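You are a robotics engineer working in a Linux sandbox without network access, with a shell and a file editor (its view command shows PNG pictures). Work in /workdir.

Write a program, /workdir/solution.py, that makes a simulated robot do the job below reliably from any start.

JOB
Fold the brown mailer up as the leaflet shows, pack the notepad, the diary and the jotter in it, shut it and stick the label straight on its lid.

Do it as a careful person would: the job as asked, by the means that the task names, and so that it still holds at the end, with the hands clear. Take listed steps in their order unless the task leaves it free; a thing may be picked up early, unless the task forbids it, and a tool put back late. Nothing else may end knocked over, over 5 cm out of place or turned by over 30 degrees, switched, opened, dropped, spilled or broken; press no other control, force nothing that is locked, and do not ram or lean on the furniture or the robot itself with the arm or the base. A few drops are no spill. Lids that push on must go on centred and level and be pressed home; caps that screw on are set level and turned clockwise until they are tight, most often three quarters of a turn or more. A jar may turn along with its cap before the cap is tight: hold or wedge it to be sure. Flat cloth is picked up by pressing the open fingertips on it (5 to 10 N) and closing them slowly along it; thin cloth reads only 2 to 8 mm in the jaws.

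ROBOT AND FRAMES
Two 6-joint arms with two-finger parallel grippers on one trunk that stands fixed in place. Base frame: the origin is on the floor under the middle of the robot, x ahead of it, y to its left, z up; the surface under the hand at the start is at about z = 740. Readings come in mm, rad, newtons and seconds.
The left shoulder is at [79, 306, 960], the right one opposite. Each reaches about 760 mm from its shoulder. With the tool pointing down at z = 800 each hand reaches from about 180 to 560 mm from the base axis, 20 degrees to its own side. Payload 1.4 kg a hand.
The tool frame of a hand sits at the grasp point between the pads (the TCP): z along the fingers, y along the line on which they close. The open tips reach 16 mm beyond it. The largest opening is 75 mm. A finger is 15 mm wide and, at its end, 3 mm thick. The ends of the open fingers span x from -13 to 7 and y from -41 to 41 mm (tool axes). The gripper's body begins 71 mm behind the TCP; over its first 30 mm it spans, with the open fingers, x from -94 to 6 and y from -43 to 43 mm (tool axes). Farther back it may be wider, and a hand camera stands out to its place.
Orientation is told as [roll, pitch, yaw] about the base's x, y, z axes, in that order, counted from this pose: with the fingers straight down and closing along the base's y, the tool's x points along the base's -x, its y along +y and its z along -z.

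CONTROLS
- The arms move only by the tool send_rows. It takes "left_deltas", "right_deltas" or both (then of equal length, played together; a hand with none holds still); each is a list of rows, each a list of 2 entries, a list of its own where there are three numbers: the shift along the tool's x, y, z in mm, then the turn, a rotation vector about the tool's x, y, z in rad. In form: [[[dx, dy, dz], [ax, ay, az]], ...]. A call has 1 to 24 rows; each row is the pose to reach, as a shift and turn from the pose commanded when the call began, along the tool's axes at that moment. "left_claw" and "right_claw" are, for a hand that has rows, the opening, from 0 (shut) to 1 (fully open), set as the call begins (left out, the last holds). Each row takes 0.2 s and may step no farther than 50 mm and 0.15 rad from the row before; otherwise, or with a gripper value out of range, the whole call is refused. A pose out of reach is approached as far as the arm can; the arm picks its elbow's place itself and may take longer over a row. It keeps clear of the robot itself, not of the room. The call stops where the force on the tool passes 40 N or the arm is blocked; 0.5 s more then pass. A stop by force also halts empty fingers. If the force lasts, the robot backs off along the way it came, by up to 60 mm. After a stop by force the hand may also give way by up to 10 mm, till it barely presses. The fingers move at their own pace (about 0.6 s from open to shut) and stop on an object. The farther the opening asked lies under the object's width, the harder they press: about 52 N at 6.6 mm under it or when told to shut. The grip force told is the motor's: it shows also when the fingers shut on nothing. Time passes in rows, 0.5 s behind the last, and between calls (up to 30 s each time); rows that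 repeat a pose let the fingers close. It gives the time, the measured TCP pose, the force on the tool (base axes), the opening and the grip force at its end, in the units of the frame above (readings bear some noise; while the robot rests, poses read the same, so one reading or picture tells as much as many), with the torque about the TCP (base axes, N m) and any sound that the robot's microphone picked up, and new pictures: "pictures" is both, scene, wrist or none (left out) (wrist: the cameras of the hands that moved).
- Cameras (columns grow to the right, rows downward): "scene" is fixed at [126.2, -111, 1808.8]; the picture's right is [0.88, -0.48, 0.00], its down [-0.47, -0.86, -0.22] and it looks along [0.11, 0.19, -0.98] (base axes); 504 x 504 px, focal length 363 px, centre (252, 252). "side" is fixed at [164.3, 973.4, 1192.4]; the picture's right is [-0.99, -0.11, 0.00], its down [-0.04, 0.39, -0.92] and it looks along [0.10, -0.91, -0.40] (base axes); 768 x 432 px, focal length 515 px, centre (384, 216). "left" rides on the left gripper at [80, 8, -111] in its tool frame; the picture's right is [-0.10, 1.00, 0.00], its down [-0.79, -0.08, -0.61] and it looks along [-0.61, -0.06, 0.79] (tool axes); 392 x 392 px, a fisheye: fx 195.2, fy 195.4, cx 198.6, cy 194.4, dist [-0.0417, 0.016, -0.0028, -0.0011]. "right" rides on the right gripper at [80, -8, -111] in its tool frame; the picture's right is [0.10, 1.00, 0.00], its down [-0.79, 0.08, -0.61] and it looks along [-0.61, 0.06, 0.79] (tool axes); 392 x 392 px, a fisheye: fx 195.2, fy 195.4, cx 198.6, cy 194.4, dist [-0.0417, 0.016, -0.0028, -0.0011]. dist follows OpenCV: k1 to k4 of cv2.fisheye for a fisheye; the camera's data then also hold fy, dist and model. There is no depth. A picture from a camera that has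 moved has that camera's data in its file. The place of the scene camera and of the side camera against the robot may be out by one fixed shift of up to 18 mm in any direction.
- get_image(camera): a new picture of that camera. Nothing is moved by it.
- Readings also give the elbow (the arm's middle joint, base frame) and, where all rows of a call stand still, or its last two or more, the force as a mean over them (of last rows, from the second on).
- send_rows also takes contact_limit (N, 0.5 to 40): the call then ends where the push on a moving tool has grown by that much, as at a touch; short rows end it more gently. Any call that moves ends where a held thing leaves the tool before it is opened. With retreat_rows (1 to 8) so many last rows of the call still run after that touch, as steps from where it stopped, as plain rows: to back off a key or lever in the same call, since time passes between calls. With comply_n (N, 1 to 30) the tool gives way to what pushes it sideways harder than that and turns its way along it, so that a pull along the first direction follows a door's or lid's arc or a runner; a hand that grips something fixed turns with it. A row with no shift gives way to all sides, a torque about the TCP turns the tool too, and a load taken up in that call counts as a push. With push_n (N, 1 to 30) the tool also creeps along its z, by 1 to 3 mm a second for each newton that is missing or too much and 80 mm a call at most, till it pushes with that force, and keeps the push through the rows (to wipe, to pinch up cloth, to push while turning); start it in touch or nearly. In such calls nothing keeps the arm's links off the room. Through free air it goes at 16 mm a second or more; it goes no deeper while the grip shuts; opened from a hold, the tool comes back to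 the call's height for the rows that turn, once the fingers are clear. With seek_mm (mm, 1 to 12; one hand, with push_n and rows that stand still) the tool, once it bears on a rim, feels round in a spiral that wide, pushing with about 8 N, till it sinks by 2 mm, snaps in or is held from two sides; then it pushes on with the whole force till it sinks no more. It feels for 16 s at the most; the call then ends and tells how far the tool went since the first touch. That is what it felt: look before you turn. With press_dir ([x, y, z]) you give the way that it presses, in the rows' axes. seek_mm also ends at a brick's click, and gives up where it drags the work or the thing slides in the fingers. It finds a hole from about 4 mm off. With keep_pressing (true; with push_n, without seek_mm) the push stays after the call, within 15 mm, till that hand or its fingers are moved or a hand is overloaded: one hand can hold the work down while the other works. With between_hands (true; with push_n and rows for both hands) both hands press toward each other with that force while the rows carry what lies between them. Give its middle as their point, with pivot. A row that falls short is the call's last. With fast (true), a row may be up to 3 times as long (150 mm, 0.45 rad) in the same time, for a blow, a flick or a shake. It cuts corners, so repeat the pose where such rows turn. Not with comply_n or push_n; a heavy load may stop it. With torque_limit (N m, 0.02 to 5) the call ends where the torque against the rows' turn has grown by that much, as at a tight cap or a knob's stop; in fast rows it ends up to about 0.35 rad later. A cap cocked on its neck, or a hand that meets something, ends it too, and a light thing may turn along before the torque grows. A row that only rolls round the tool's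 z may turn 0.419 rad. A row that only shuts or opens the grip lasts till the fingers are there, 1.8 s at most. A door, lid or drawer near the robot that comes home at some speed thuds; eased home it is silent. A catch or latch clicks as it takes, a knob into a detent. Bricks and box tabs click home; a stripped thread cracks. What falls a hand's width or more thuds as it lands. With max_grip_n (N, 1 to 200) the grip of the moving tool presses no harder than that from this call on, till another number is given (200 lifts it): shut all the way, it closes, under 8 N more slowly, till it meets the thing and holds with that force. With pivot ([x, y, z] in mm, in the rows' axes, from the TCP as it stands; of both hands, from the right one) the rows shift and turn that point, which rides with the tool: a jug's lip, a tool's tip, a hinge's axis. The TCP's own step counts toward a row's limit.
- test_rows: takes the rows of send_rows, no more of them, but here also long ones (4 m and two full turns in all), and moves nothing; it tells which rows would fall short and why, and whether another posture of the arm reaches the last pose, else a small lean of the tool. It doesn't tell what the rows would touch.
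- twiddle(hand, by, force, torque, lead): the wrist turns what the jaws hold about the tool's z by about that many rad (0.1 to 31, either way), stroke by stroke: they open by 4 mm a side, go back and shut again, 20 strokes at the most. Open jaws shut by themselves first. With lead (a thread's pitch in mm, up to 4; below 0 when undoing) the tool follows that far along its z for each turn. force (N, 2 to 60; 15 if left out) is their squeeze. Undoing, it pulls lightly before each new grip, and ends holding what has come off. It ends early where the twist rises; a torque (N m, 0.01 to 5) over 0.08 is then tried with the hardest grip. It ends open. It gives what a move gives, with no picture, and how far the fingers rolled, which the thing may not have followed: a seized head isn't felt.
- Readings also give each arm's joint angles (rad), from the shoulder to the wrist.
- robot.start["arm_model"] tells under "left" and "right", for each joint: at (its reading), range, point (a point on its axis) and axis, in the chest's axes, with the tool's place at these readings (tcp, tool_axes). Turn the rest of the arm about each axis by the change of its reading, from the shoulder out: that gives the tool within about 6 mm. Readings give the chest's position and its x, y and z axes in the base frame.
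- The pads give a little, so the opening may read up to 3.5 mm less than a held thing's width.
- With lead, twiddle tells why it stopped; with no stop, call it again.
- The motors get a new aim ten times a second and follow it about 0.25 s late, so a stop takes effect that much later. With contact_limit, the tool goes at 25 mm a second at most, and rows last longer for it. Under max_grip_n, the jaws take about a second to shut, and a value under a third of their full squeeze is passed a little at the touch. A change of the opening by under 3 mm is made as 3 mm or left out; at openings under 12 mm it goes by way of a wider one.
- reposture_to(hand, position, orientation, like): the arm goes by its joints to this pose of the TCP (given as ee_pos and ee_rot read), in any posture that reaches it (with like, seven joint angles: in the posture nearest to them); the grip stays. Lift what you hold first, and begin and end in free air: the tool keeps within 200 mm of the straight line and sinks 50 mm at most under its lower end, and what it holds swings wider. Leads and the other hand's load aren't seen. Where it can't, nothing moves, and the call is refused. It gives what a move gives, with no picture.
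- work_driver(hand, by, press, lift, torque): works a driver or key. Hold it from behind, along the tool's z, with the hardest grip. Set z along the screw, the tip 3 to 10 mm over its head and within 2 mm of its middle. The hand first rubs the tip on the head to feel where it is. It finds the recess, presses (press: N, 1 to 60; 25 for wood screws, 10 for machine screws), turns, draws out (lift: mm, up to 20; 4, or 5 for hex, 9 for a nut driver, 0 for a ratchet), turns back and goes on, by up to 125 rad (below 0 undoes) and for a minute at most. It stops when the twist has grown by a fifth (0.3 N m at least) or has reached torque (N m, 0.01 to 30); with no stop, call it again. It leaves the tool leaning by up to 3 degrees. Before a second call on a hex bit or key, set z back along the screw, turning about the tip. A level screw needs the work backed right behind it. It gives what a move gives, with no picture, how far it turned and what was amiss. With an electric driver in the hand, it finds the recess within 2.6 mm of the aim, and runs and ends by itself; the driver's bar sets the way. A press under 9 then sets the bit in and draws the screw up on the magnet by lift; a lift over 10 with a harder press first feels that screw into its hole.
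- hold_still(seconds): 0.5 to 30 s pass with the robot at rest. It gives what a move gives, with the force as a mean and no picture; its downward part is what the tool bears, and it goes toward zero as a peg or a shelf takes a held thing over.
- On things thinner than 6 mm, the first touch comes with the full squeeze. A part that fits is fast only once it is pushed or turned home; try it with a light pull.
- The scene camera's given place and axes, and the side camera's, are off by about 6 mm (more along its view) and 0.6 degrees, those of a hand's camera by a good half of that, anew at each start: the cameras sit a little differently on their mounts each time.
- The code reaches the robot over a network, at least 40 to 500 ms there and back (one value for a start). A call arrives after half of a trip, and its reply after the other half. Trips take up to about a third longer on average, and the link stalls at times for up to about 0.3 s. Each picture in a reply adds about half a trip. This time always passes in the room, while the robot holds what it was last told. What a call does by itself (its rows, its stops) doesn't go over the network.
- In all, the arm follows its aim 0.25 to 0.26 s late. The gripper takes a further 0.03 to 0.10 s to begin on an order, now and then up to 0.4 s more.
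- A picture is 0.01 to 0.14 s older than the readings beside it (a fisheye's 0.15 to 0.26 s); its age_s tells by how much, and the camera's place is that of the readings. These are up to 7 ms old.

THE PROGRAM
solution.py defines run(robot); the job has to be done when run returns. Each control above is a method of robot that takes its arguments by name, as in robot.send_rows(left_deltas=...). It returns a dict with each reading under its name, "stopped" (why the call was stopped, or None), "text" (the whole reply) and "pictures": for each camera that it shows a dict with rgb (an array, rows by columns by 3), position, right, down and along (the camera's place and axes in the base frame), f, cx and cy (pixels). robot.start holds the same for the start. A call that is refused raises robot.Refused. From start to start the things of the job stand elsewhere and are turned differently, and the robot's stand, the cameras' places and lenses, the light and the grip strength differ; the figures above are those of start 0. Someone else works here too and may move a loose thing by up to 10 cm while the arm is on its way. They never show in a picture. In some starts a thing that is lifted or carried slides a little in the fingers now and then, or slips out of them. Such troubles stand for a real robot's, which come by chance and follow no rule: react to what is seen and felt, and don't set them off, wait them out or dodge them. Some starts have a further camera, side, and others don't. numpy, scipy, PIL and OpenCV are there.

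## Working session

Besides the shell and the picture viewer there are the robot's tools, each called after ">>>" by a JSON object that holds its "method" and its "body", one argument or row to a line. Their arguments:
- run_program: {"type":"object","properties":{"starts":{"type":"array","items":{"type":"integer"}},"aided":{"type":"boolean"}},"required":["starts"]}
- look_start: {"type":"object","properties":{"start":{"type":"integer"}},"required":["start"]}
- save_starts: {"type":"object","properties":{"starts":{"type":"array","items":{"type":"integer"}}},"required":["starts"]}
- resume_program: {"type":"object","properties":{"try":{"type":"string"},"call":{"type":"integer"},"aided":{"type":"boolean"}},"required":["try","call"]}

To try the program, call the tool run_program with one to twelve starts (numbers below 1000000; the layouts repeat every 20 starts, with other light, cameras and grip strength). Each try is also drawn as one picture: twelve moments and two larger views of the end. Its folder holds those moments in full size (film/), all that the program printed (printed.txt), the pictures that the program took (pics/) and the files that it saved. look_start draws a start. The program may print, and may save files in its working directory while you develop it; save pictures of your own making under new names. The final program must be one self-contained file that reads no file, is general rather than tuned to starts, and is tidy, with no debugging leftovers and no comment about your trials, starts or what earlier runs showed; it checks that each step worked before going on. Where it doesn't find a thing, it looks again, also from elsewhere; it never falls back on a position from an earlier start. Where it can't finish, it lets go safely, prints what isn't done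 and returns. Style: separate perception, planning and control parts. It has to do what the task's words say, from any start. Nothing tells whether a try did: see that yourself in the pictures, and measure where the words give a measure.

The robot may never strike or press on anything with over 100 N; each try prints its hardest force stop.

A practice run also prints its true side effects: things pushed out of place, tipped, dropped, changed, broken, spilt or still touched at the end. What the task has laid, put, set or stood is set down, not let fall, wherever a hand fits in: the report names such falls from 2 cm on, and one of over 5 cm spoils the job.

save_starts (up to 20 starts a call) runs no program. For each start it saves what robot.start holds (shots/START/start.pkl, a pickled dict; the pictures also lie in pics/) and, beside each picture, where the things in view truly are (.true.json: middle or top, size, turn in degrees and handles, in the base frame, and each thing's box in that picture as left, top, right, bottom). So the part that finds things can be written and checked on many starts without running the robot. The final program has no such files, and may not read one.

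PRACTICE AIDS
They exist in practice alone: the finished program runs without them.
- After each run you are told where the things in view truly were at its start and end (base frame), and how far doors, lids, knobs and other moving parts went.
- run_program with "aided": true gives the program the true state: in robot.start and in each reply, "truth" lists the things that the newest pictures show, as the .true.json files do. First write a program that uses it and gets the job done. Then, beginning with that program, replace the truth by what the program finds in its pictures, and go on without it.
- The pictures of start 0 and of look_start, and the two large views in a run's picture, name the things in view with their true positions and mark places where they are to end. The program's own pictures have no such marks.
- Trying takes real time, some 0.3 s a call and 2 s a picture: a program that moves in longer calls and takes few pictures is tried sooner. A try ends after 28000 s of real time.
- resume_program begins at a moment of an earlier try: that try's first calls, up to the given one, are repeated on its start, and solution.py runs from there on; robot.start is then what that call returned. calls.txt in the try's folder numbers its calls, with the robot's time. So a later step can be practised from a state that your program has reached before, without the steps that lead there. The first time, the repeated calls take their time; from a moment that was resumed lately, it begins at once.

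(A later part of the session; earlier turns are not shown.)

>>> {"method": "run_program", "body": {
  "starts": [32,33,34,35,36,37,38,39,41,43,47,50],
  "aided": true
}}

```text
start 32: the program ran to its end; ended at 848 s after 490 calls; force stops 0; side effects: none; picture: runs/138_start32/film.png
truly, at the start (base frame, mm): brown mailer middle [310.0, -102.0, 741.0], turned -79.0 degrees; notepad middle [219.0, 289.0, 748.0], turned 153.0 degrees; brown mailer inside top [314.0, -101.0, 743.0], turned -79.0 degrees; diary middle [435.0, 223.0, 748.0], turned 27.0 degrees; jotter middle [569.0, 172.0, 748.0], turned 1.0 degrees; label middle [361.0, -398.0, 815.0], turned -120.0 degrees; brown mailer front wall middle [224.0, -119.0, 741.0], turned to 0.0 degrees (shut 90.0, open 0.0); brown mailer back wall middle [397.0, -84.0, 741.0], turned to -0.0 degrees (shut 90.0, open 0.0); brown mailer right outer wall middle [338.0, -237.0, 741.0], turned to 0.0 degrees (shut 90.0, open 0.0); brown mailer right front ear middle [251.0, -248.0, 741.0], turned to -0.0 degrees (shut 90.0, open 0.0); brown mailer right back ear middle [421.0, -213.0, 741.0], turned to 0.0 degrees (shut 90.0, open 0.0); brown mailer right wall top middle [344.0, -268.0, 741.0], turned to 0.0 degrees (shut 90.0, open 0.0); brown mailer left inner wall middle [270.0, 96.0, 741.0], turned to 0.0 degrees (shut 90.0, open 0.0); brown mailer left wall top middle [276.0, 65.0, 741.0], turned to 0.0 degrees (shut 90.0, open 0.0); brown mailer left outer wall middle [283.0, 33.0, 741.0], turned to 0.0 degrees (shut 90.0, open 0.0); brown mailer right inner wall middle [350.0, -300.0, 741.0], turned to 0.0 degrees (shut 90.0, open 0.0)
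truly, at the end (base frame, mm): brown mailer middle [362.0, -4.0, 741.0], turned -94.0 degrees; label middle [364.0, -25.0, 799.0], turned -94.0 degrees; brown mailer lid middle [362.0, -4.0, 797.0], turned to 91.1 degrees (shut 90.0, open 0.0); brown mailer back wall middle [420.0, -8.0, 771.0], turned to 91.2 degrees (shut 90.0, open 0.0); brown mailer tuck flap middle [305.0, 1.0, 769.0], turned to 88.5 degrees (shut 90.0, open 0.0); brown mailer right wall top middle [354.0, -108.0, 800.0], turned to 79.4 degrees (shut 90.0, open 0.0); brown mailer front wall middle [302.0, 1.0, 770.0], turned to 89.2 degrees (shut 90.0, open 0.0); brown mailer right inner wall middle [354.0, -105.0, 772.0], turned to 99.7 degrees (shut 90.0, open 0.0); brown mailer right outer wall middle [354.0, -112.0, 771.0], turned to 89.6 degrees (shut 90.0, open 0.0); brown mailer left lid wing middle [368.0, 89.0, 776.0], turned to 102.6 degrees (shut 90.0, open 0.0); brown mailer left wall top middle [369.0, 101.0, 800.0], turned to 84.6 degrees (shut 90.0, open 0.0); brown mailer left inner wall middle [369.0, 98.0, 772.0], turned to 94.7 degrees (shut 90.0, open 0.0); brown mailer left outer wall middle [370.0, 105.0, 771.0], turned to 89.5 degrees (shut 90.0, open 0.0); leaflet middle [704.0, -149.0, 873.0], turned -93.0 degrees; label feeder middle [394.0, -417.0, 777.0], turned -120.0 degrees
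truly, parts that move: brown mailer front wall turns from 90 (shut) to 0 (open) degrees: 0 at the start, 0 to 147.2 on the way, 89.2 at the end; brown mailer back wall turns from 90 (shut) to 0 (open) degrees: -0 at the start, -0 to 92.3 on the way, 91.2 at the end; brown mailer right outer wall turns from 90 (shut) to 0 (open) degrees: 0 at the start, 0 to 90.4 on the way, 89.6 at the end; brown mailer right front ear turns from 90 (shut) to 0 (open) degrees: -0 at the start, -28 to 172 on the way, 89.5 at the end; brown mailer right back ear turns from 90 (shut) to 0 (open) degrees: 0 at the start, 0 to 172 on the way, 89.5 at the end; brown mailer right wall top turns from 90 (shut) to 0 (open) degrees: 0 at the start, 0 to 94.3 on the way, 79.4 at the end; brown mailer left inner wall turns from 90 (shut) to 0 (open) degrees: 0 at the start, 0 to 109.3 on the way, 94.7 at the end; brown mailer left wall top turns from 90 (shut) to 0 (open) degrees: 0 at the start, 0 to 98 on the way, 84.6 at the end

start 33: the program ran to its end; ended at 714 s after 467 calls; force stops 0; side effects: none; picture: runs/138_start33/film.png
truly, at the start (base frame, mm): brown mailer middle [289.0, -46.0, 741.0], turned -97.0 degrees; notepad middle [358.0, 457.0, 748.0], turned 13.0 degrees; brown mailer inside top [293.0, -46.0, 743.0], turned -97.0 degrees; diary middle [345.0, 317.0, 748.0], turned 82.0 degrees; jotter middle [448.0, 310.0, 748.0], turned 53.0 degrees; label middle [386.0, -309.0, 815.0], turned -70.0 degrees; brown mailer left inner wall middle [315.0, 154.0, 741.0], turned to 0.0 degrees (shut 90.0, open 0.0); brown mailer left wall top middle [311.0, 123.0, 741.0], turned to 0.0 degrees (shut 90.0, open 0.0); brown mailer front wall middle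 [202.0, -34.0, 741.0], turned to 0.0 degrees (shut 90.0, open 0.0); brown mailer left outer wall middle [307.0, 91.0, 741.0], turned to 0.0 degrees (shut 90.0, open 0.0); brown mailer back wall middle [377.0, -57.0, 741.0], turned to -0.0 degrees (shut 90.0, open 0.0); brown mailer left front ear middle [220.0, 95.0, 741.0], turned to -0.0 degrees (shut 90.0, open 0.0); brown mailer right outer wall middle [272.0, -182.0, 741.0], turned to 0.0 degrees (shut 90.0, open 0.0); brown mailer right front ear middle [186.0, -165.0, 741.0], turned to -0.0 degrees (shut 90.0, open 0.0); brown mailer left back ear middle [392.0, 73.0, 741.0], turned to 0.0 degrees (shut 90.0, open 0.0); brown mailer right wall top middle [268.0, -214.0, 741.0], turned to 0.0 degrees (shut 90.0, open 0.0)
truly, at the end (base frame, mm): brown mailer middle [343.0, -9.0, 741.0], turned -87.0 degrees; brown mailer inside top [347.0, -8.0, 743.0], turned -87.0 degrees; label middle [346.0, -30.0, 799.0], turned -86.0 degrees; brown mailer lid middle [344.0, -9.0, 797.0], turned to 91.1 degrees (shut 90.0, open 0.0); brown mailer back wall middle [402.0, -5.0, 771.0], turned to 91.2 degrees (shut 90.0, open 0.0); brown mailer right wall top middle [349.0, -114.0, 800.0], turned to 81.9 degrees (shut 90.0, open 0.0); brown mailer right inner wall middle [349.0, -110.0, 772.0], turned to 97.3 degrees (shut 90.0, open 0.0); brown mailer left wall top middle [337.0, 96.0, 800.0], turned to 80.7 degrees (shut 90.0, open 0.0); brown mailer tuck flap middle [287.0, -12.0, 769.0], turned to 88.5 degrees (shut 90.0, open 0.0); brown mailer right outer wall middle [349.0, -117.0, 771.0], turned to 89.6 degrees (shut 90.0, open 0.0); brown mailer front wall middle [284.0, -12.0, 770.0], turned to 89.2 degrees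 (shut 90.0, open 0.0); brown mailer left lid wing middle [338.0, 84.0, 776.0], turned to 102.2 degrees (shut 90.0, open 0.0); brown mailer left inner wall middle [338.0, 93.0, 772.0], turned to 98.5 degrees (shut 90.0, open 0.0); brown mailer left outer wall middle [337.0, 100.0, 771.0], turned to 89.6 degrees (shut 90.0, open 0.0); brown mailer left front ear middle [304.0, 94.0, 770.0], turned to 89.5 degrees (shut 90.0, open 0.0); label feeder middle [422.0, -296.0, 777.0], turned -70.0 degrees
truly, parts that move: brown mailer left inner wall turns from 90 (shut) to 0 (open) degrees: 0 at the start, 0 to 110.7 on the way, 98.5 at the end; brown mailer left wall top turns from 90 (shut) to 0 (open) degrees: 0 at the start, 0 to 98.2 on the way, 80.7 at the end; brown mailer front wall turns from 90 (shut) to 0 (open) degrees: 0 at the start, 0 to 161.9 on the way, 89.2 at the end; brown mailer left outer wall turns from 90 (shut) to 0 (open) degrees: 0 at the start, 0 to 90.4 on the way, 89.6 at the end; brown mailer back wall turns from 90 (shut) to 0 (open) degrees: -0 at the start, -0 to 92.3 on the way, 91.2 at the end; brown mailer left front ear turns from 90 (shut) to 0 (open) degrees: -0 at the start, -78.8 to 166.8 on the way, 89.5 at the end; brown mailer right outer wall turns from 90 (shut) to 0 (open) degrees: 0 at the start, 0 to 90.4 on the way, 89.6 at the end; brown mailer right front ear turns from 90 (shut) to 0 (open) degrees: -0 at the start, -78.8 to 172 on the way, 89.5 at the end

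start 34: the program ran to its end; ended at 540 s after 344 calls; force stops 0; side effects: order box is still touched; order box right inner is still touched; order box does not stay where it was left; picture: runs/138_start34/film.png
truly, at the start (base frame, mm): brown mailer middle [360.0, 73.0, 741.0], turned -90.0 degrees; notepad middle [290.0, 380.0, 748.0], turned -83.0 degrees; brown mailer inside top [364.0, 72.0, 743.0], turned -90.0 degrees; diary middle [402.0, 365.0, 748.0], turned 111.0 degrees; jotter middle [539.0, 346.0, 748.0], turned -61.0 degrees; label middle [404.0, -226.0, 815.0], turned -97.0 degrees; brown mailer right front ear middle [273.0, -58.0, 741.0], turned to -0.0 degrees (shut 90.0, open 0.0); brown mailer front wall middle [272.0, 73.0, 741.0], turned to 0.0 degrees (shut 90.0, open 0.0); brown mailer right outer wall middle [360.0, -65.0, 741.0], turned to -0.0 degrees (shut 90.0, open 0.0); brown mailer right wall top middle [360.0, -97.0, 741.0], turned to 0.0 degrees (shut 90.0, open 0.0); brown mailer right inner wall middle [359.0, -129.0, 741.0], turned to 0.0 degrees (shut 90.0, open 0.0); brown mailer right back ear middle [446.0, -59.0, 741.0], turned to 0.0 degrees (shut 90.0, open 0.0); brown mailer back wall middle [448.0, 72.0, 741.0], turned to -0.0 degrees (shut 90.0, open 0.0); brown mailer left front ear middle [274.0, 204.0, 741.0], turned to -0.0 degrees (shut 90.0, open 0.0); label feeder middle [442.0, -230.0, 777.0], turned -97.0 degrees; brown mailer left outer wall middle [361.0, 210.0, 741.0], turned to -0.0 degrees (shut 90.0, open 0.0)
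truly, at the end (base frame, mm): brown mailer middle [302.0, 114.0, 748.0], turned -45.0 degrees; notepad middle [283.0, 431.0, 748.0], turned -83.0 degrees; brown mailer inside top [305.0, 117.0, 750.0], turned -45.0 degrees; diary middle [405.0, 446.0, 748.0], turned 112.0 degrees; jotter middle [511.0, 444.0, 748.0], turned -60.0 degrees; label middle [404.0, -226.0, 815.0], turned -97.0 degrees; brown mailer front wall middle [256.0, 67.0, 769.0], turned to 81.6 degrees (shut 90.0, open 0.0); brown mailer right front ear middle [349.0, 10.0, 775.0], turned to 86.2 degrees (shut 90.0, open 0.0); brown mailer right outer wall middle [390.0, 23.0, 770.0], turned to 51.1 degrees (shut 90.0, open 0.0); brown mailer right inner wall middle [381.0, 25.0, 810.0], turned to 69.4 degrees (shut 90.0, open 0.0); brown mailer right back ear middle [414.0, 79.0, 792.0], turned to 92.6 degrees (shut 90.0, open 0.0); brown mailer right wall top middle [401.0, 8.0, 796.0], turned to 38.0 degrees (shut 90.0, open 0.0); brown mailer back wall middle [356.0, 167.0, 778.0], turned to 47.7 degrees (shut 90.0, open 0.0); brown mailer left lid wing middle [308.0, 287.0, 848.0], turned to 0.5 degrees (shut 90.0, open 0.0); brown mailer left back ear middle [261.0, 233.0, 791.0], turned to 70.3 degrees (shut 90.0, open 0.0); brown mailer left front ear middle [198.0, 161.0, 775.0], turned to 85.2 degrees (shut 90.0, open 0.0)
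truly, parts that move: brown mailer right front ear turns from 90 (shut) to 0 (open) degrees: -0 at the start, -25.5 to 167.9 on the way, 86.2 at the end; brown mailer front wall turns from 90 (shut) to 0 (open) degrees: 0 at the start, 0 to 145.7 on the way, 81.6 at the end; brown mailer right outer wall turns from 90 (shut) to 0 (open) degrees: -0 at the start, -0 to 90.4 on the way, 51.1 at the end; brown mailer right wall top turns from 90 (shut) to 0 (open) degrees: 0 at the start, 0 to 71.7 on the way, 38 at the end; brown mailer right inner wall turns from 90 (shut) to 0 (open) degrees: 0 at the start, 0 to 119.6 on the way, 69.4 at the end; brown mailer right back ear turns from 90 (shut) to 0 (open) degrees: 0 at the start, 0 to 171.9 on the way, 92.6 at the end; brown mailer back wall turns from 90 (shut) to 0 (open) degrees: -0 at the start, -0 to 92.3 on the way, 47.7 at the end; brown mailer left front ear turns from 90 (shut) to 0 (open) degrees: -0 at the start, -25.5 to 167.2 on the way, 85.2 at the end

start 35: the program ran to its end; ended at 885 s after 483 calls; force stops 0; side effects: none; picture: runs/138_start35/film.png
truly, at the start (base frame, mm): brown mailer middle [322.0, -11.0, 741.0], turned -82.0 degrees; notepad middle [342.0, 322.0, 748.0], turned -13.0 degrees; brown mailer inside top [326.0, -10.0, 743.0], turned -82.0 degrees; diary middle [472.0, 390.0, 748.0], turned 6.0 degrees; jotter middle [472.0, 270.0, 748.0], turned -127.0 degrees; label middle [506.0, -268.0, 815.0], turned -88.0 degrees; brown mailer front wall middle [235.0, -23.0, 741.0], turned to 0.0 degrees (shut 90.0, open 0.0); brown mailer left inner wall middle [295.0, 189.0, 741.0], turned to 0.0 degrees (shut 90.0, open 0.0); brown mailer left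 wall top middle [299.0, 157.0, 741.0], turned to 0.0 degrees (shut 90.0, open 0.0); brown mailer left outer wall middle [304.0, 125.0, 741.0], turned to 0.0 degrees (shut 90.0, open 0.0); brown mailer left front ear middle [219.0, 107.0, 741.0], turned to -0.0 degrees (shut 90.0, open 0.0); brown mailer right front ear middle [254.0, -153.0, 741.0], turned to -0.0 degrees (shut 90.0, open 0.0); brown mailer left back ear middle [390.0, 131.0, 741.0], turned to 0.0 degrees (shut 90.0, open 0.0); brown mailer back wall middle [410.0, 1.0, 741.0], turned to -0.0 degrees (shut 90.0, open 0.0); brown mailer right outer wall middle [341.0, -147.0, 741.0], turned to 0.0 degrees (shut 90.0, open 0.0); brown mailer right wall top middle [345.0, -179.0, 741.0], turned to 0.0 degrees (shut 90.0, open 0.0)
truly, at the end (base frame, mm): brown mailer inside top [350.0, -10.0, 743.0], turned -89.0 degrees; label middle [352.0, -32.0, 799.0], turned -89.0 degrees; brown mailer lid middle [347.0, -11.0, 797.0], turned to 91.1 degrees (shut 90.0, open 0.0); brown mailer back wall middle [405.0, -10.0, 771.0], turned to 91.2 degrees (shut 90.0, open 0.0); brown mailer right wall top middle [348.0, -116.0, 800.0], turned to 79.8 degrees (shut 90.0, open 0.0); brown mailer right inner wall middle [348.0, -112.0, 772.0], turned to 99.4 degrees (shut 90.0, open 0.0); brown mailer left wall top middle [344.0, 95.0, 799.0], turned to 91.2 degrees (shut 90.0, open 0.0); brown mailer right outer wall middle [348.0, -119.0, 771.0], turned to 89.6 degrees (shut 90.0, open 0.0); brown mailer tuck flap middle [290.0, -11.0, 769.0], turned to 88.4 degrees (shut 90.0, open 0.0); brown mailer front wall middle [287.0, -12.0, 770.0], turned to 89.2 degrees (shut 90.0, open 0.0); brown mailer left lid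 wing middle [345.0, 82.0, 776.0], turned to 102.8 degrees (shut 90.0, open 0.0); brown mailer left inner wall middle [344.0, 91.0, 771.0], turned to 88.1 degrees (shut 90.0, open 0.0); brown mailer left outer wall middle [344.0, 98.0, 771.0], turned to 89.5 degrees (shut 90.0, open 0.0); brown mailer left front ear middle [311.0, 94.0, 770.0], turned to 89.5 degrees (shut 90.0, open 0.0); label feeder middle [544.0, -267.0, 777.0], turned -88.0 degrees; leaflet middle [779.0, -4.0, 873.0], turned -97.0 degrees
truly, parts that move: brown mailer front wall turns from 90 (shut) to 0 (open) degrees: 0 at the start, 0 to 161.8 on the way, 89.2 at the end; brown mailer left inner wall turns from 90 (shut) to 0 (open) degrees: 0 at the start, 0 to 109.6 on the way, 88.1 at the end; brown mailer left wall top turns from 90 (shut) to 0 (open) degrees: 0 at the start, 0 to 98.1 on the way, 91.2 at the end; brown mailer left outer wall turns from 90 (shut) to 0 (open) degrees: 0 at the start, 0 to 90.4 on the way, 89.5 at the end; brown mailer left front ear turns from 90 (shut) to 0 (open) degrees: -0 at the start, -78.8 to 168.1 on the way, 89.5 at the end; brown mailer right front ear turns from 90 (shut) to 0 (open) degrees: -0 at the start, -78.8 to 170.1 on the way, 89.5 at the end; brown mailer left back ear turns from 90 (shut) to 0 (open) degrees: 0 at the start, 0 to 172 on the way, 89.5 at the end; brown mailer back wall turns from 90 (shut) to 0 (open) degrees: -0 at the start, -0 to 92.3 on the way, 91.2 at the end

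start 36: the program ran to its end; ended at 621 s after 436 calls; force stops 0; side effects: none; picture: runs/138_start36/film.png
truly, at the start (base frame, mm): brown mailer middle [362.0, -131.0, 741.0], turned -80.0 degrees; notepad middle [423.0, 223.0, 748.0], turned 177.0 degrees; brown mailer inside top [366.0, -130.0, 743.0], turned -80.0 degrees; diary middle [475.0, 337.0, 748.0], turned 164.0 degrees; jotter middle [595.0, 145.0, 748.0], turned 168.0 degrees; label middle [398.0, -449.0, 815.0], turned -62.0 degrees; brown mailer left inner wall middle [326.0, 68.0, 741.0], turned to 0.0 degrees (shut 90.0, open 0.0); brown mailer front wall middle [276.0, -146.0, 741.0], turned to 0.0 degrees (shut 90.0, open 0.0); brown mailer left wall top middle [332.0, 36.0, 741.0], turned to 0.0 degrees (shut 90.0, open 0.0); brown mailer left outer wall middle [338.0, 5.0, 741.0], turned to 0.0 degrees (shut 90.0, open 0.0); brown mailer left front ear middle [254.0, -17.0, 741.0], turned to -0.0 degrees (shut 90.0, open 0.0); brown mailer left back ear middle [424.0, 14.0, 741.0], turned to 0.0 degrees (shut 90.0, open 0.0); brown mailer back wall middle [449.0, -115.0, 741.0], turned to -0.0 degrees (shut 90.0, open 0.0); brown mailer right front ear middle [301.0, -275.0, 741.0], turned to -0.0 degrees (shut 90.0, open 0.0); brown mailer right outer wall middle [387.0, -266.0, 741.0], turned to 0.0 degrees (shut 90.0, open 0.0); brown mailer right wall top middle [393.0, -298.0, 741.0], turned to 0.0 degrees (shut 90.0, open 0.0)
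truly, at the end (base frame, mm): brown mailer middle [421.0, -164.0, 741.0], turned -70.0 degrees; notepad middle [417.0, -164.0, 751.0], turned 107.0 degrees; brown mailer inside top [425.0, -163.0, 743.0], turned -70.0 degrees; diary middle [375.0, -7.0, 748.0], turned 88.0 degrees; jotter middle [417.0, -161.0, 767.0], turned 107.0 degrees; label middle [398.0, -449.0, 815.0], turned -62.0 degrees; brown mailer left lid wing middle [436.0, -34.0, 858.0], turned to 5.5 degrees (shut 90.0, open 0.0); brown mailer left wall top middle [386.0, -65.0, 800.0], turned to 80.8 degrees (shut 90.0, open 0.0); brown mailer left outer wall middle [385.0, -62.0, 771.0], turned to 89.6 degrees (shut 90.0, open 0.0); brown mailer left inner wall middle [387.0, -69.0, 772.0], turned to 98.4 degrees (shut 90.0, open 0.0); brown mailer tuck flap middle [478.0, -144.0, 940.0], turned to 0.0 degrees (shut 90.0, open 0.0); brown mailer lid middle [478.0, -144.0, 857.0], turned to -0.1 degrees (shut 90.0, open 0.0); brown mailer back wall middle [477.0, -144.0, 771.0], turned to 89.7 degrees (shut 90.0, open 0.0); brown mailer front wall middle [366.0, -184.0, 770.0], turned to 89.4 degrees (shut 90.0, open 0.0); brown mailer right lid wing middle [517.0, -256.0, 858.0], turned to 0.1 degrees (shut 90.0, open 0.0); brown mailer right wall top middle [457.0, -263.0, 800.0], turned to 80.7 degrees (shut 90.0, open 0.0)
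truly, parts that move: brown mailer left inner wall turns from 90 (shut) to 0 (open) degrees: 0 at the start, 0 to 111.9 on the way, 98.4 at the end; brown mailer front wall turns from 90 (shut) to 0 (open) degrees: 0 at the start, 0 to 161.7 on the way, 89.4 at the end; brown mailer left wall top turns from 90 (shut) to 0 (open) degrees: 0 at the start, 0 to 98.3 on the way, 80.8 at the end; brown mailer left outer wall turns from 90 (shut) to 0 (open) degrees: 0 at the start, 0 to 90.4 on the way, 89.6 at the end; brown mailer left front ear turns from 90 (shut) to 0 (open) degrees: -0 at the start, -78.9 to 164.9 on the way, 89.5 at the end; brown mailer left back ear turns from 90 (shut) to 0 (open) degrees: 0 at the start, 0 to 169.9 on the way, 89.5 at the end; brown mailer back wall turns from 90 (shut) to 0 (open) degrees: -0 at the start, -0 to 92.3 on the way, 89.7 at the end; brown mailer right front ear turns from 90 (shut) to 0 (open) degrees: -0 at the start, -78.9 to 170.9 on the way, 89.5 at the end

start 37: the program ran to its end; ended at 815 s after 536 calls; force stops 0; side effects: none; picture: runs/138_start37/film.png
truly, at the start (base frame, mm): brown mailer middle [413.0, 83.0, 741.0], turned -108.0 degrees; notepad middle [314.0, 399.0, 748.0], turned 102.0 degrees; brown mailer inside top [416.0, 82.0, 743.0], turned -108.0 degrees; diary middle [488.0, 427.0, 748.0], turned 89.0 degrees; jotter middle [627.0, 350.0, 748.0], turned -63.0 degrees; label middle [421.0, -219.0, 815.0], turned -97.0 degrees; brown mailer left front ear middle [370.0, 235.0, 741.0], turned to -0.0 degrees (shut 90.0, open 0.0); brown mailer left wall top middle [465.0, 245.0, 741.0], turned to 0.0 degrees (shut 90.0, open 0.0); brown mailer left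 inner wall middle [474.0, 275.0, 741.0], turned to 0.0 degrees (shut 90.0, open 0.0); brown mailer left outer wall middle [455.0, 214.0, 741.0], turned to 0.0 degrees (shut 90.0, open 0.0); label feeder middle [459.0, -223.0, 777.0], turned -97.0 degrees; brown mailer front wall middle [329.0, 110.0, 741.0], turned to 0.0 degrees (shut 90.0, open 0.0); brown mailer left back ear middle [535.0, 182.0, 741.0], turned to 0.0 degrees (shut 90.0, open 0.0); brown mailer right inner wall middle [351.0, -108.0, 741.0], turned to 0.0 degrees (shut 90.0, open 0.0); brown mailer back wall middle [497.0, 56.0, 741.0], turned to -0.0 degrees (shut 90.0, open 0.0); brown mailer right wall top middle [361.0, -78.0, 741.0], turned to 0.0 degrees (shut 90.0, open 0.0)
truly, at the end (base frame, mm): brown mailer middle [352.0, 11.0, 741.0], turned -93.0 degrees; brown mailer inside top [356.0, 11.0, 743.0], turned -93.0 degrees; label middle [357.0, -12.0, 799.0], turned -93.0 degrees; brown mailer lid middle [353.0, 11.0, 797.0], turned to 91.1 degrees (shut 90.0, open 0.0); brown mailer back wall middle [411.0, 8.0, 771.0], turned to 91.2 degrees (shut 90.0, open 0.0); brown mailer right wall top middle [347.0, -94.0, 800.0], turned to 80.9 degrees (shut 90.0, open 0.0); brown mailer right inner wall middle [347.0, -90.0, 772.0], turned to 98.3 degrees (shut 90.0, open 0.0); brown mailer left wall top middle [358.0, 116.0, 800.0], turned to 80.9 degrees (shut 90.0, open 0.0); brown mailer tuck flap middle [296.0, 14.0, 769.0], turned to 88.5 degrees (shut 90.0, open 0.0); brown mailer front wall middle [293.0, 14.0, 770.0], turned to 89.2 degrees (shut 90.0, open 0.0); brown mailer right outer wall middle [347.0, -97.0, 771.0], turned to 89.6 degrees (shut 90.0, open 0.0); brown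 mailer left lid wing middle [357.0, 104.0, 776.0], turned to 102.2 degrees (shut 90.0, open 0.0); brown mailer left inner wall middle [358.0, 113.0, 772.0], turned to 98.3 degrees (shut 90.0, open 0.0); brown mailer left outer wall middle [358.0, 120.0, 771.0], turned to 89.6 degrees (shut 90.0, open 0.0); brown mailer left front ear middle [325.0, 118.0, 770.0], turned to 89.5 degrees (shut 90.0, open 0.0); label feeder middle [459.0, -223.0, 777.0], turned -97.0 degrees
truly, parts that move: brown mailer left front ear turns from 90 (shut) to 0 (open) degrees: -0 at the start, -78.8 to 167.4 on the way, 89.5 at the end; brown mailer left wall top turns from 90 (shut) to 0 (open) degrees: 0 at the start, 0 to 98 on the way, 80.9 at the end; brown mailer left inner wall turns from 90 (shut) to 0 (open) degrees: 0 at the start, 0 to 112 on the way, 98.3 at the end; brown mailer left outer wall turns from 90 (shut) to 0 (open) degrees: 0 at the start, 0 to 90.4 on the way, 89.6 at the end; brown mailer front wall turns from 90 (shut) to 0 (open) degrees: 0 at the start, 0 to 161.7 on the way, 89.2 at the end; brown mailer left back ear turns from 90 (shut) to 0 (open) degrees: 0 at the start, 0 to 172 on the way, 89.5 at the end; brown mailer right inner wall turns from 90 (shut) to 0 (open) degrees: 0 at the start, 0 to 110.5 on the way, 98.3 at the end; brown mailer back wall turns from 90 (shut) to 0 (open) degrees: -0 at the start, -0 to 92.3 on the way, 91.2 at the end

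start 38: the program ran to its end; ended at 770 s after 471 calls; force stops 0; side effects: none; picture: runs/138_start38/film.png
truly, at the start (base frame, mm): brown mailer middle [407.0, -66.0, 741.0], turned -60.0 degrees; notepad middle [336.0, 329.0, 748.0], turned -76.0 degrees; brown mailer inside top [410.0, -64.0, 743.0], turned -60.0 degrees; diary middle [506.0, 238.0, 748.0], turned -119.0 degrees; jotter middle [491.0, 373.0, 748.0], turned 60.0 degrees; label middle [604.0, -322.0, 815.0], turned -59.0 degrees; brown mailer left inner wall middle [307.0, 109.0, 741.0], turned to 0.0 degrees (shut 90.0, open 0.0); brown mailer left back ear middle [417.0, 91.0, 741.0], turned to 0.0 degrees (shut 90.0, open 0.0); brown mailer left lid wing middle [501.0, 124.0, 741.0], turned to 0.0 degrees (shut 90.0, open 0.0); brown mailer left wall top middle [323.0, 82.0, 741.0], turned to 0.0 degrees (shut 90.0, open 0.0); brown mailer left outer wall middle [339.0, 54.0, 741.0], turned to 0.0 degrees (shut 90.0, open 0.0); brown mailer right front ear middle [397.0, -223.0, 741.0], turned to -0.0 degrees (shut 90.0, open 0.0); brown mailer left front ear middle [267.0, 5.0, 741.0], turned to -0.0 degrees (shut 90.0, open 0.0); brown mailer right inner wall middle [507.0, -241.0, 741.0], turned to 0.0 degrees (shut 90.0, open 0.0); brown mailer lid middle [558.0, 21.0, 741.0], turned to -0.0 degrees (shut 90.0, open 0.0); brown mailer back wall middle [483.0, -22.0, 741.0], turned to -0.0 degrees (shut 90.0, open 0.0)
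truly, at the end (base frame, mm): brown mailer middle [352.0, -5.0, 741.0], turned -88.0 degrees; brown mailer inside top [356.0, -5.0, 743.0], turned -88.0 degrees; label middle [358.0, -29.0, 799.0], turned -87.0 degrees; brown mailer lid middle [352.0, -5.0, 797.0], turned to 91.1 degrees (shut 90.0, open 0.0); brown mailer back wall middle [410.0, -4.0, 771.0], turned to 91.2 degrees (shut 90.0, open 0.0); brown mailer right wall top middle [355.0, -110.0, 800.0], turned to 79.3 degrees (shut 90.0, open 0.0); brown mailer right inner wall middle [355.0, -107.0, 772.0], turned to 99.8 degrees (shut 90.0, open 0.0); brown mailer left wall top middle [349.0, 100.0, 800.0], turned to 89.7 degrees (shut 90.0, open 0.0); brown mailer right outer wall middle [355.0, -114.0, 771.0], turned to 89.6 degrees (shut 90.0, open 0.0); brown mailer tuck flap middle [296.0, -7.0, 769.0], turned to 88.5 degrees (shut 90.0, open 0.0); brown mailer front wall middle [293.0, -7.0, 770.0], turned to 89.2 degrees (shut 90.0, open 0.0); brown mailer left lid wing middle [350.0, 87.0, 776.0], turned to 102.4 degrees (shut 90.0, open 0.0); brown mailer left inner wall middle [349.0, 96.0, 771.0], turned to 89.6 degrees (shut 90.0, open 0.0); brown mailer left outer wall middle [349.0, 103.0, 771.0], turned to 89.5 degrees (shut 90.0, open 0.0); brown mailer left front ear middle [316.0, 99.0, 770.0], turned to 89.5 degrees (shut 90.0, open 0.0); label feeder middle [637.0, -303.0, 777.0], turned -59.0 degrees
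truly, parts that move: brown mailer left inner wall turns from 90 (shut) to 0 (open) degrees: 0 at the start, 0 to 112 on the way, 89.6 at the end; brown mailer left back ear turns from 90 (shut) to 0 (open) degrees: 0 at the start, 0 to 172 on the way, 89.5 at the end; brown mailer left lid wing turns from 90 (shut) to 0 (open) degrees: 0 at the start, 0 to 172 on the way, 102.4 at the end; brown mailer left wall top turns from 90 (shut) to 0 (open) degrees: 0 at the start, 0 to 98 on the way, 89.7 at the end; brown mailer left outer wall turns from 90 (shut) to 0 (open) degrees: 0 at the start, 0 to 90.4 on the way, 89.5 at the end; brown mailer right front ear turns from 90 (shut) to 0 (open) degrees: -0 at the start, -30.4 to 168.4 on the way, 89.5 at the end; brown mailer left front ear turns from 90 (shut) to 0 (open) degrees: -0 at the start, -30.4 to 168.5 on the way, 89.5 at the end; brown mailer right inner wall turns from 90 (shut) to 0 (open) degrees: 0 at the start, 0 to 111.2 on the way, 99.8 at the end

start 39: the program ran to its end; ended at 563 s after 313 calls; force stops 0; side effects: order box is still touched; order box right side is still touched; order box right inner is still touched; order box left side is still touched; order box left dust is still touched; picture: runs/138_start39/film.png
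truly, at the start (base frame, mm): brown mailer middle [267.0, 75.0, 741.0], turned -116.0 degrees; notepad middle [458.0, 469.0, 748.0], turned 93.0 degrees; brown mailer inside top [270.0, 74.0, 743.0], turned -116.0 degrees; diary middle [322.0, 385.0, 748.0], turned -47.0 degrees; jotter middle [518.0, 335.0, 748.0], turned -90.0 degrees; label middle [333.0, -298.0, 815.0], turned -70.0 degrees; brown mailer back wall middle [346.0, 37.0, 741.0], turned to -0.0 degrees (shut 90.0, open 0.0); brown mailer right back ear middle [287.0, -80.0, 741.0], turned to 0.0 degrees (shut 90.0, open 0.0); brown mailer right outer wall middle [206.0, -48.0, 741.0], turned to 0.0 degrees (shut 90.0, open 0.0); brown mailer right wall top middle [192.0, -77.0, 741.0], turned to 0.0 degrees (shut 90.0, open 0.0); brown mailer front wall middle [188.0, 114.0, 741.0], turned to 0.0 degrees (shut 90.0, open 0.0); brown mailer right front ear middle [131.0, -4.0, 741.0], turned to -0.0 degrees (shut 90.0, open 0.0); brown mailer right inner wall middle [178.0, -106.0, 741.0], turned to 0.0 degrees (shut 90.0, open 0.0); brown mailer right lid wing middle [372.0, -108.0, 741.0], turned to 0.0 degrees (shut 90.0, open 0.0); brown mailer lid middle [423.0, -1.0, 741.0], turned to -0.0 degrees (shut 90.0, open 0.0); brown mailer left inner wall middle [355.0, 257.0, 741.0], turned to 0.0 degrees (shut 90.0, open 0.0)
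truly, at the end (base frame, mm): brown mailer middle [273.0, 190.0, 793.0], turned -57.0 degrees; notepad middle [458.0, 469.0, 748.0], turned 93.0 degrees; brown mailer inside top [277.0, 191.0, 795.0], turned -57.0 degrees; diary middle [319.0, 399.0, 748.0], turned -47.0 degrees; jotter middle [410.0, 608.0, 748.0], turned -90.0 degrees; label middle [333.0, -298.0, 815.0], turned -70.0 degrees; brown mailer right front ear middle [303.0, 82.0, 768.0], turned to 90.0 degrees (shut 90.0, open 0.0); brown mailer right outer wall middle [333.0, 99.0, 767.0], turned to 90.4 degrees (shut 90.0, open 0.0); brown mailer right inner wall middle [331.0, 102.0, 773.0], turned to 118.7 degrees (shut 90.0, open 0.0); brown mailer right wall top middle [339.0, 89.0, 795.0], turned to 60.9 degrees (shut 90.0, open 0.0); brown mailer left back ear middle [262.0, 275.0, 871.0], turned to 89.0 degrees (shut 90.0, open 0.0); brown mailer left lid wing middle [309.0, 270.0, 952.0], turned to 2.5 degrees (shut 90.0, open 0.0); brown mailer left outer wall middle [208.0, 290.0, 860.0], turned to 2.3 degrees (shut 90.0, open 0.0); brown mailer back wall middle [334.0, 212.0, 819.0], turned to 82.1 degrees (shut 90.0, open 0.0); brown mailer front wall middle [230.0, 145.0, 818.0], turned to 87.8 degrees (shut 90.0, open 0.0); brown mailer left wall top middle [193.0, 313.0, 877.0], turned to -1.1 degrees (shut 90.0, open 0.0)
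truly, parts that move: brown mailer back wall turns from 90 (shut) to 0 (open) degrees: -0 at the start, -0 to 92.3 on the way, 82.1 at the end; brown mailer right back ear turns from 90 (shut) to 0 (open) degrees: 0 at the start, 0 to 172 on the way, 90 at the end; brown mailer right outer wall turns from 90 (shut) to 0 (open) degrees: 0 at the start, 0 to 90.5 on the way, 90.4 at the end; brown mailer right wall top turns from 90 (shut) to 0 (open) degrees: 0 at the start, -0.6 to 65.3 on the way, 60.9 at the end; brown mailer front wall turns from 90 (shut) to 0 (open) degrees: 0 at the start, 0 to 162 on the way, 87.8 at the end; brown mailer right front ear turns from 90 (shut) to 0 (open) degrees: -0 at the start, -78.8 to 172 on the way, 90 at the end; brown mailer right inner wall turns from 90 (shut) to 0 (open) degrees: 0 at the start, -0.6 to 122.2 on the way, 118.7 at the end; brown mailer right lid wing turns from 90 (shut) to 0 (open) degrees: 0 at the start, 0 to 0.2 on the way, 0.2 at the end

start 41: the program ran to its end; ended at 1125 s after 679 calls; force stops 1, the hardest at 40 N; side effects: none; picture: runs/138_start41/film.png
truly, at the start (base frame, mm): brown mailer middle [372.0, -110.0, 741.0], turned -75.0 degrees; notepad middle [590.0, 138.0, 748.0], turned 18.0 degrees; brown mailer inside top [376.0, -109.0, 743.0], turned -75.0 degrees; diary middle [588.0, 274.0, 748.0], turned 36.0 degrees; jotter middle [435.0, 228.0, 748.0], turned 89.0 degrees; label middle [449.0, -439.0, 815.0], turned -111.0 degrees; brown mailer front wall middle [287.0, -132.0, 741.0], turned to 0.0 degrees (shut 90.0, open 0.0); brown mailer left front ear middle [255.0, -5.0, 741.0], turned to -0.0 degrees (shut 90.0, open 0.0); brown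 mailer left outer wall middle [338.0, 23.0, 741.0], turned to 0.0 degrees (shut 90.0, open 0.0); brown mailer left wall top middle [329.0, 54.0, 741.0], turned to 0.0 degrees (shut 90.0, open 0.0); brown mailer right front ear middle [321.0, -259.0, 741.0], turned to -0.0 degrees (shut 90.0, open 0.0); brown mailer left inner wall middle [321.0, 85.0, 741.0], turned to 0.0 degrees (shut 90.0, open 0.0); brown mailer back wall middle [458.0, -88.0, 741.0], turned to -0.0 degrees (shut 90.0, open 0.0); brown mailer right outer wall middle [407.0, -243.0, 741.0], turned to 0.0 degrees (shut 90.0, open 0.0); brown mailer left back ear middle [423.0, 38.0, 741.0], turned to 0.0 degrees (shut 90.0, open 0.0); brown mailer right wall top middle [415.0, -275.0, 741.0], turned to 0.0 degrees (shut 90.0, open 0.0)
truly, at the end (base frame, mm): brown mailer middle [424.0, -189.0, 741.0], turned -74.0 degrees; notepad middle [388.0, -11.0, 748.0], turned -91.0 degrees; brown mailer inside top [428.0, -188.0, 743.0], turned -74.0 degrees; diary middle [427.0, -180.0, 751.0], turned -77.0 degrees; jotter middle [414.0, -179.0, 767.0], turned 103.0 degrees; label middle [449.0, -439.0, 815.0], turned -111.0 degrees; brown mailer left lid wing middle [448.0, -60.0, 858.0], turned to 6.2 degrees (shut 90.0, open 0.0); brown mailer left wall top middle [395.0, -88.0, 800.0], turned to 80.4 degrees (shut 90.0, open 0.0); brown mailer left outer wall middle [394.0, -85.0, 771.0], turned to 89.6 degrees (shut 90.0, open 0.0); brown mailer left inner wall middle [396.0, -92.0, 772.0], turned to 98.8 degrees (shut 90.0, open 0.0); brown mailer tuck flap middle [484.0, -172.0, 940.0], turned to 0.0 degrees (shut 90.0, open 0.0); brown mailer lid middle [482.0, -173.0, 857.0], turned to -0.4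 degrees (shut 90.0, open 0.0); brown mailer back wall middle [481.0, -173.0, 771.0], turned to 89.4 degrees (shut 90.0, open 0.0); brown mailer front wall middle [367.0, -205.0, 770.0], turned to 89.0 degrees (shut 90.0, open 0.0); brown mailer right lid wing middle [514.0, -287.0, 858.0], turned to 0.2 degrees (shut 90.0, open 0.0); brown mailer right wall top middle [452.0, -290.0, 800.0], turned to 79.0 degrees (shut 90.0, open 0.0)
truly, parts that move: brown mailer front wall turns from 90 (shut) to 0 (open) degrees: 0 at the start, 0 to 146.2 on the way, 89 at the end; brown mailer left front ear turns from 90 (shut) to 0 (open) degrees: -0 at the start, -26.8 to 169.3 on the way, 89.5 at the end; brown mailer left outer wall turns from 90 (shut) to 0 (open) degrees: 0 at the start, 0 to 90.4 on the way, 89.6 at the end; brown mailer left wall top turns from 90 (shut) to 0 (open) degrees: 0 at the start, 0 to 98.5 on the way, 80.4 at the end; brown mailer right front ear turns from 90 (shut) to 0 (open) degrees: -0 at the start, -26.8 to 172 on the way, 89.5 at the end; brown mailer left inner wall turns from 90 (shut) to 0 (open) degrees: 0 at the start, 0 to 111.9 on the way, 98.8 at the end; brown mailer back wall turns from 90 (shut) to 0 (open) degrees: -0 at the start, -0 to 92.3 on the way, 89.4 at the end; brown mailer right outer wall turns from 90 (shut) to 0 (open) degrees: 0 at the start, 0 to 90.4 on the way, 89.6 at the end

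start 43: the program ran to its end; ended at 766 s after 505 calls; force stops 0; side effects: none; picture: runs/138_start43/film.png
truly, at the start (base frame, mm): brown mailer middle [353.0, 103.0, 741.0], turned -89.0 degrees; notepad middle [314.0, 564.0, 748.0], turned 166.0 degrees; brown mailer inside top [357.0, 104.0, 743.0], turned -89.0 degrees; diary middle [454.0, 553.0, 748.0], turned -152.0 degrees; jotter middle [511.0, 375.0, 748.0], turned 42.0 degrees; label middle [245.0, -223.0, 815.0], turned -55.0 degrees; brown mailer right front ear middle [269.0, -29.0, 741.0], turned to -0.0 degrees (shut 90.0, open 0.0); brown mailer right outer wall middle [356.0, -34.0, 741.0], turned to -0.0 degrees (shut 90.0, open 0.0); brown mailer front wall middle [265.0, 102.0, 741.0], turned to 0.0 degrees (shut 90.0, open 0.0); brown mailer right wall top middle [356.0, -66.0, 741.0], turned to 0.0 degrees (shut 90.0, open 0.0); brown mailer right inner wall middle [357.0, -98.0, 741.0], turned to 0.0 degrees (shut 90.0, open 0.0); label feeder middle [276.0, -201.0, 777.0], turned -55.0 degrees; brown mailer left inner wall middle [350.0, 305.0, 741.0], turned to 0.0 degrees (shut 90.0, open 0.0); brown mailer right back ear middle [442.0, -26.0, 741.0], turned to 0.0 degrees (shut 90.0, open 0.0); brown mailer left wall top middle [350.0, 273.0, 741.0], turned to 0.0 degrees (shut 90.0, open 0.0); brown mailer back wall middle [441.0, 105.0, 741.0], turned to -0.0 degrees (shut 90.0, open 0.0)
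truly, at the end (base frame, mm): brown mailer inside top [400.0, 47.0, 743.0], turned -74.0 degrees; label middle [392.0, 30.0, 799.0], turned -72.0 degrees; brown mailer lid middle [397.0, 46.0, 797.0], turned to 91.4 degrees (shut 90.0, open 0.0); brown mailer back wall middle [453.0, 62.0, 771.0], turned to 90.9 degrees (shut 90.0, open 0.0); brown mailer right wall top middle [425.0, -55.0, 800.0], turned to 80.4 degrees (shut 90.0, open 0.0); brown mailer left wall top middle [367.0, 147.0, 800.0], turned to 80.7 degrees (shut 90.0, open 0.0); brown mailer right inner wall middle [424.0, -51.0, 772.0], turned to 98.8 degrees (shut 90.0, open 0.0); brown mailer tuck flap middle [342.0, 31.0, 769.0], turned to 88.2 degrees (shut 90.0, open 0.0); brown mailer front wall middle [339.0, 30.0, 770.0], turned to 89.4 degrees (shut 90.0, open 0.0); brown mailer right outer wall middle [426.0, -58.0, 771.0], turned to 89.6 degrees (shut 90.0, open 0.0); brown mailer left lid wing middle [371.0, 135.0, 776.0], turned to 102.2 degrees (shut 90.0, open 0.0); brown mailer left inner wall middle [368.0, 144.0, 772.0], turned to 98.5 degrees (shut 90.0, open 0.0); brown mailer left outer wall middle [366.0, 150.0, 771.0], turned to 89.6 degrees (shut 90.0, open 0.0); brown mailer left front ear middle [335.0, 138.0, 769.0], turned to 89.5 degrees (shut 90.0, open 0.0); label feeder middle [276.0, -201.0, 777.0], turned -55.0 degrees; leaflet middle [744.0, 55.0, 873.0], turned -89.0 degrees
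truly, parts that move: brown mailer right front ear turns from 90 (shut) to 0 (open) degrees: -0 at the start, -78.9 to 171.8 on the way, 89.5 at the end; brown mailer right outer wall turns from 90 (shut) to 0 (open) degrees: -0 at the start, -0 to 90.4 on the way, 89.6 at the end; brown mailer front wall turns from 90 (shut) to 0 (open) degrees: 0 at the start, 0 to 161.8 on the way, 89.4 at the end; brown mailer right wall top turns from 90 (shut) to 0 (open) degrees: 0 at the start, 0 to 98.1 on the way, 80.4 at the end; brown mailer right inner wall turns from 90 (shut) to 0 (open) degrees: 0 at the start, 0 to 111 on the way, 98.8 at the end; brown mailer left inner wall turns from 90 (shut) to 0 (open) degrees: 0 at the start, 0 to 112.1 on the way, 98.5 at the end; brown mailer right back ear turns from 90 (shut) to 0 (open) degrees: 0 at the start, 0 to 172 on the way, 89.5 at the end; brown mailer left wall top turns from 90 (shut) to 0 (open) degrees: 0 at the start, 0 to 98.5 on the way, 80.7 at the end

start 47: the program ran to its end; ended at 1036 s after 505 calls; force stops 11, the hardest at 41 N; side effects: none; picture: runs/138_start47/film.png
truly, at the start (base frame, mm): brown mailer middle [265.0, 85.0, 741.0], turned -102.0 degrees; notepad middle [542.0, 285.0, 748.0], turned 98.0 degrees; brown mailer inside top [269.0, 84.0, 743.0], turned -102.0 degrees; diary middle [421.0, 236.0, 748.0], turned -64.0 degrees; jotter middle [385.0, 360.0, 748.0], turned -20.0 degrees; label middle [347.0, -341.0, 815.0], turned -57.0 degrees; brown mailer right outer wall middle [238.0, -50.0, 741.0], turned to 0.0 degrees (shut 90.0, open 0.0); brown mailer right wall top middle [231.0, -81.0, 741.0], turned to 0.0 degrees (shut 90.0, open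 0.0); brown mailer right back ear middle [324.0, -61.0, 741.0], turned to 0.0 degrees (shut 90.0, open 0.0); brown mailer right inner wall middle [225.0, -112.0, 741.0], turned to 0.0 degrees (shut 90.0, open 0.0); brown mailer right front ear middle [154.0, -26.0, 741.0], turned to -0.0 degrees (shut 90.0, open 0.0); brown mailer left inner wall middle [306.0, 283.0, 741.0], turned to 0.0 degrees (shut 90.0, open 0.0); brown mailer left wall top middle [300.0, 252.0, 741.0], turned to 0.0 degrees (shut 90.0, open 0.0); brown mailer back wall middle [352.0, 67.0, 741.0], turned to -0.0 degrees (shut 90.0, open 0.0); brown mailer left outer wall middle [293.0, 220.0, 741.0], turned to 0.0 degrees (shut 90.0, open 0.0); brown mailer left front ear middle [207.0, 231.0, 741.0], turned to -0.0 degrees (shut 90.0, open 0.0)
truly, at the end (base frame, mm): brown mailer middle [265.0, 85.0, 741.0], turned -102.0 degrees; notepad middle [533.0, 364.0, 748.0], turned 98.0 degrees; brown mailer inside top [269.0, 84.0, 743.0], turned -102.0 degrees; diary middle [610.0, 264.0, 748.0], turned -55.0 degrees; jotter middle [385.0, 360.0, 748.0], turned -20.0 degrees; label middle [347.0, -341.0, 815.0], turned -57.0 degrees; label feeder middle [379.0, -321.0, 777.0], turned -57.0 degrees; brown mailer left inner wall middle [306.0, 283.0, 741.0], turned to 0.0 degrees (shut 90.0, open 0.0); brown mailer left wall top middle [300.0, 252.0, 741.0], turned to 0.0 degrees (shut 90.0, open 0.0); brown mailer left back ear middle [377.0, 196.0, 741.0], turned to 0.0 degrees (shut 90.0, open 0.0); brown mailer left lid wing middle [461.0, 166.0, 741.0], turned to 0.0 degrees (shut 90.0, open 0.0); brown mailer left outer wall middle [293.0, 220.0, 741.0], turned to 0.0 degrees (shut 90.0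, open 0.0); brown mailer right lid wing middle [414.0, -66.0, 741.0], turned to 0.0 degrees (shut 90.0, open 0.0); brown mailer left front ear middle [207.0, 231.0, 741.0], turned to -0.0 degrees (shut 90.0, open 0.0); brown mailer right back ear middle [324.0, -61.0, 741.0], turned to 0.0 degrees (shut 90.0, open 0.0); brown mailer right inner wall middle [225.0, -112.0, 741.0], turned to 0.0 degrees (shut 90.0, open 0.0)
truly, parts that move: brown mailer right outer wall turns from 90 (shut) to 0 (open) degrees: 0 at the start, 0 to 0 on the way, 0 at the end; brown mailer right wall top turns from 90 (shut) to 0 (open) degrees: 0 at the start, 0 to 0 on the way, 0 at the end; brown mailer right back ear turns from 90 (shut) to 0 (open) degrees: 0 at the start, 0 to 0 on the way, 0 at the end; brown mailer right inner wall turns from 90 (shut) to 0 (open) degrees: 0 at the start, 0 to 0 on the way, 0 at the end; brown mailer right front ear turns from 90 (shut) to 0 (open) degrees: -0 at the start, -0 to -0 on the way, -0 at the end; brown mailer left inner wall turns from 90 (shut) to 0 (open) degrees: 0 at the start, 0 to 0 on the way, 0 at the end; brown mailer left wall top turns from 90 (shut) to 0 (open) degrees: 0 at the start, 0 to 0 on the way, 0 at the end; brown mailer back wall turns from 90 (shut) to 0 (open) degrees: -0 at the start, -0 to -0 on the way, -0 at the end

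start 50: the program ran to its end; ended at 475 s after 292 calls; force stops 0; side effects: order box is still touched; order box back is still touched; order box left back ear is still touched; order box right inner is still touched; picture: runs/138_start50/film.png
truly, at the start (base frame, mm): brown mailer middle [249.0, -35.0, 741.0], turned -81.0 degrees; notepad middle [499.0, 280.0, 748.0], turned -34.0 degrees; brown mailer inside top [253.0, -35.0, 743.0], turned -81.0 degrees; diary middle [220.0, 232.0, 748.0], turned 175.0 degrees; jotter middle [486.0, 165.0, 748.0], turned -14.0 degrees; label middle [357.0, -345.0, 815.0], turned -126.0 degrees; brown mailer right back ear middle [355.0, -151.0, 741.0], turned to 0.0 degrees (shut 90.0, open 0.0); brown mailer left back ear middle [313.0, 108.0, 741.0], turned to 0.0 degrees (shut 90.0, open 0.0); brown mailer back wall middle [336.0, -21.0, 741.0], turned to -0.0 degrees (shut 90.0, open 0.0); brown mailer left lid wing middle [403.0, 109.0, 741.0], turned to 0.0 degrees (shut 90.0, open 0.0); brown mailer right outer wall middle [270.0, -171.0, 741.0], turned to 0.0 degrees (shut 90.0, open 0.0); brown mailer right wall top middle [275.0, -203.0, 741.0], turned to 0.0 degrees (shut 90.0, open 0.0); brown mailer right lid wing middle [441.0, -124.0, 741.0], turned to 0.0 degrees (shut 90.0, open 0.0); brown mailer lid middle [421.0, -8.0, 741.0], turned to -0.0 degrees (shut 90.0, open 0.0); brown mailer left inner wall middle [217.0, 164.0, 741.0], turned to 0.0 degrees (shut 90.0, open 0.0); brown mailer left wall top middle [222.0, 132.0, 741.0], turned to 0.0 degrees (shut 90.0, open 0.0)
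truly, at the end (base frame, mm): brown mailer middle [325.0, 139.0, 787.0], turned -76.0 degrees; notepad middle [504.0, 328.0, 748.0], turned -34.0 degrees; brown mailer inside top [329.0, 140.0, 789.0], turned -76.0 degrees; diary middle [289.0, 416.0, 748.0], turned 175.0 degrees; jotter middle [362.0, 308.0, 748.0], turned -14.0 degrees; label middle [357.0, -345.0, 815.0], turned -126.0 degrees; brown mailer left back ear middle [341.0, 227.0, 860.0], turned to 94.7 degrees (shut 90.0, open 0.0); brown mailer right front ear middle [317.0, 24.0, 770.0], turned to 82.8 degrees (shut 90.0, open 0.0); brown mailer right outer wall middle [355.0, 15.0, 754.0], turned to 39.4 degrees (shut 90.0, open 0.0); brown mailer right back ear middle [388.0, 40.0, 779.0], turned to 86.3 degrees (shut 90.0, open 0.0); brown mailer right inner wall middle [356.0, -4.0, 792.0], turned to 68.7 degrees (shut 90.0, open 0.0); brown mailer left outer wall middle [294.0, 262.0, 841.0], turned to 0.9 degrees (shut 90.0, open 0.0); brown mailer left lid wing middle [371.0, 212.0, 944.0], turned to 33.1 degrees (shut 90.0, open 0.0); brown mailer right wall top middle [361.0, -14.0, 765.0], turned to 31.9 degrees (shut 90.0, open 0.0); brown mailer left front ear middle [265.0, 223.0, 855.0], turned to 68.5 degrees (shut 90.0, open 0.0); brown mailer left wall top middle [286.0, 291.0, 854.0], turned to 1.3 degrees (shut 90.0, open 0.0)
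truly, parts that move: brown mailer right back ear turns from 90 (shut) to 0 (open) degrees: 0 at the start, 0 to 172 on the way, 86.3 at the end; brown mailer left back ear turns from 90 (shut) to 0 (open) degrees: 0 at the start, 0 to 172 on the way, 94.7 at the end; brown mailer back wall turns from 90 (shut) to 0 (open) degrees: -0 at the start, -0 to 92.3 on the way, 69.5 at the end; brown mailer left lid wing turns from 90 (shut) to 0 (open) degrees: 0 at the start, 0 to 64.4 on the way, 33.1 at the end; brown mailer right outer wall turns from 90 (shut) to 0 (open) degrees: 0 at the start, 0 to 90.5 on the way, 39.4 at the end; brown mailer right wall top turns from 90 (shut) to 0 (open) degrees: 0 at the start, 0 to 62.3 on the way, 31.9 at the end; brown mailer right lid wing turns from 90 (shut) to 0 (open) degrees: 0 at the start, 0 to 0.2 on the way, 0.1 at the end; brown mailer lid turns from 90 (shut) to 0 (open) degrees: -0 at the start, -0.2 to 6.9 on the way, 1.1 at the end
```

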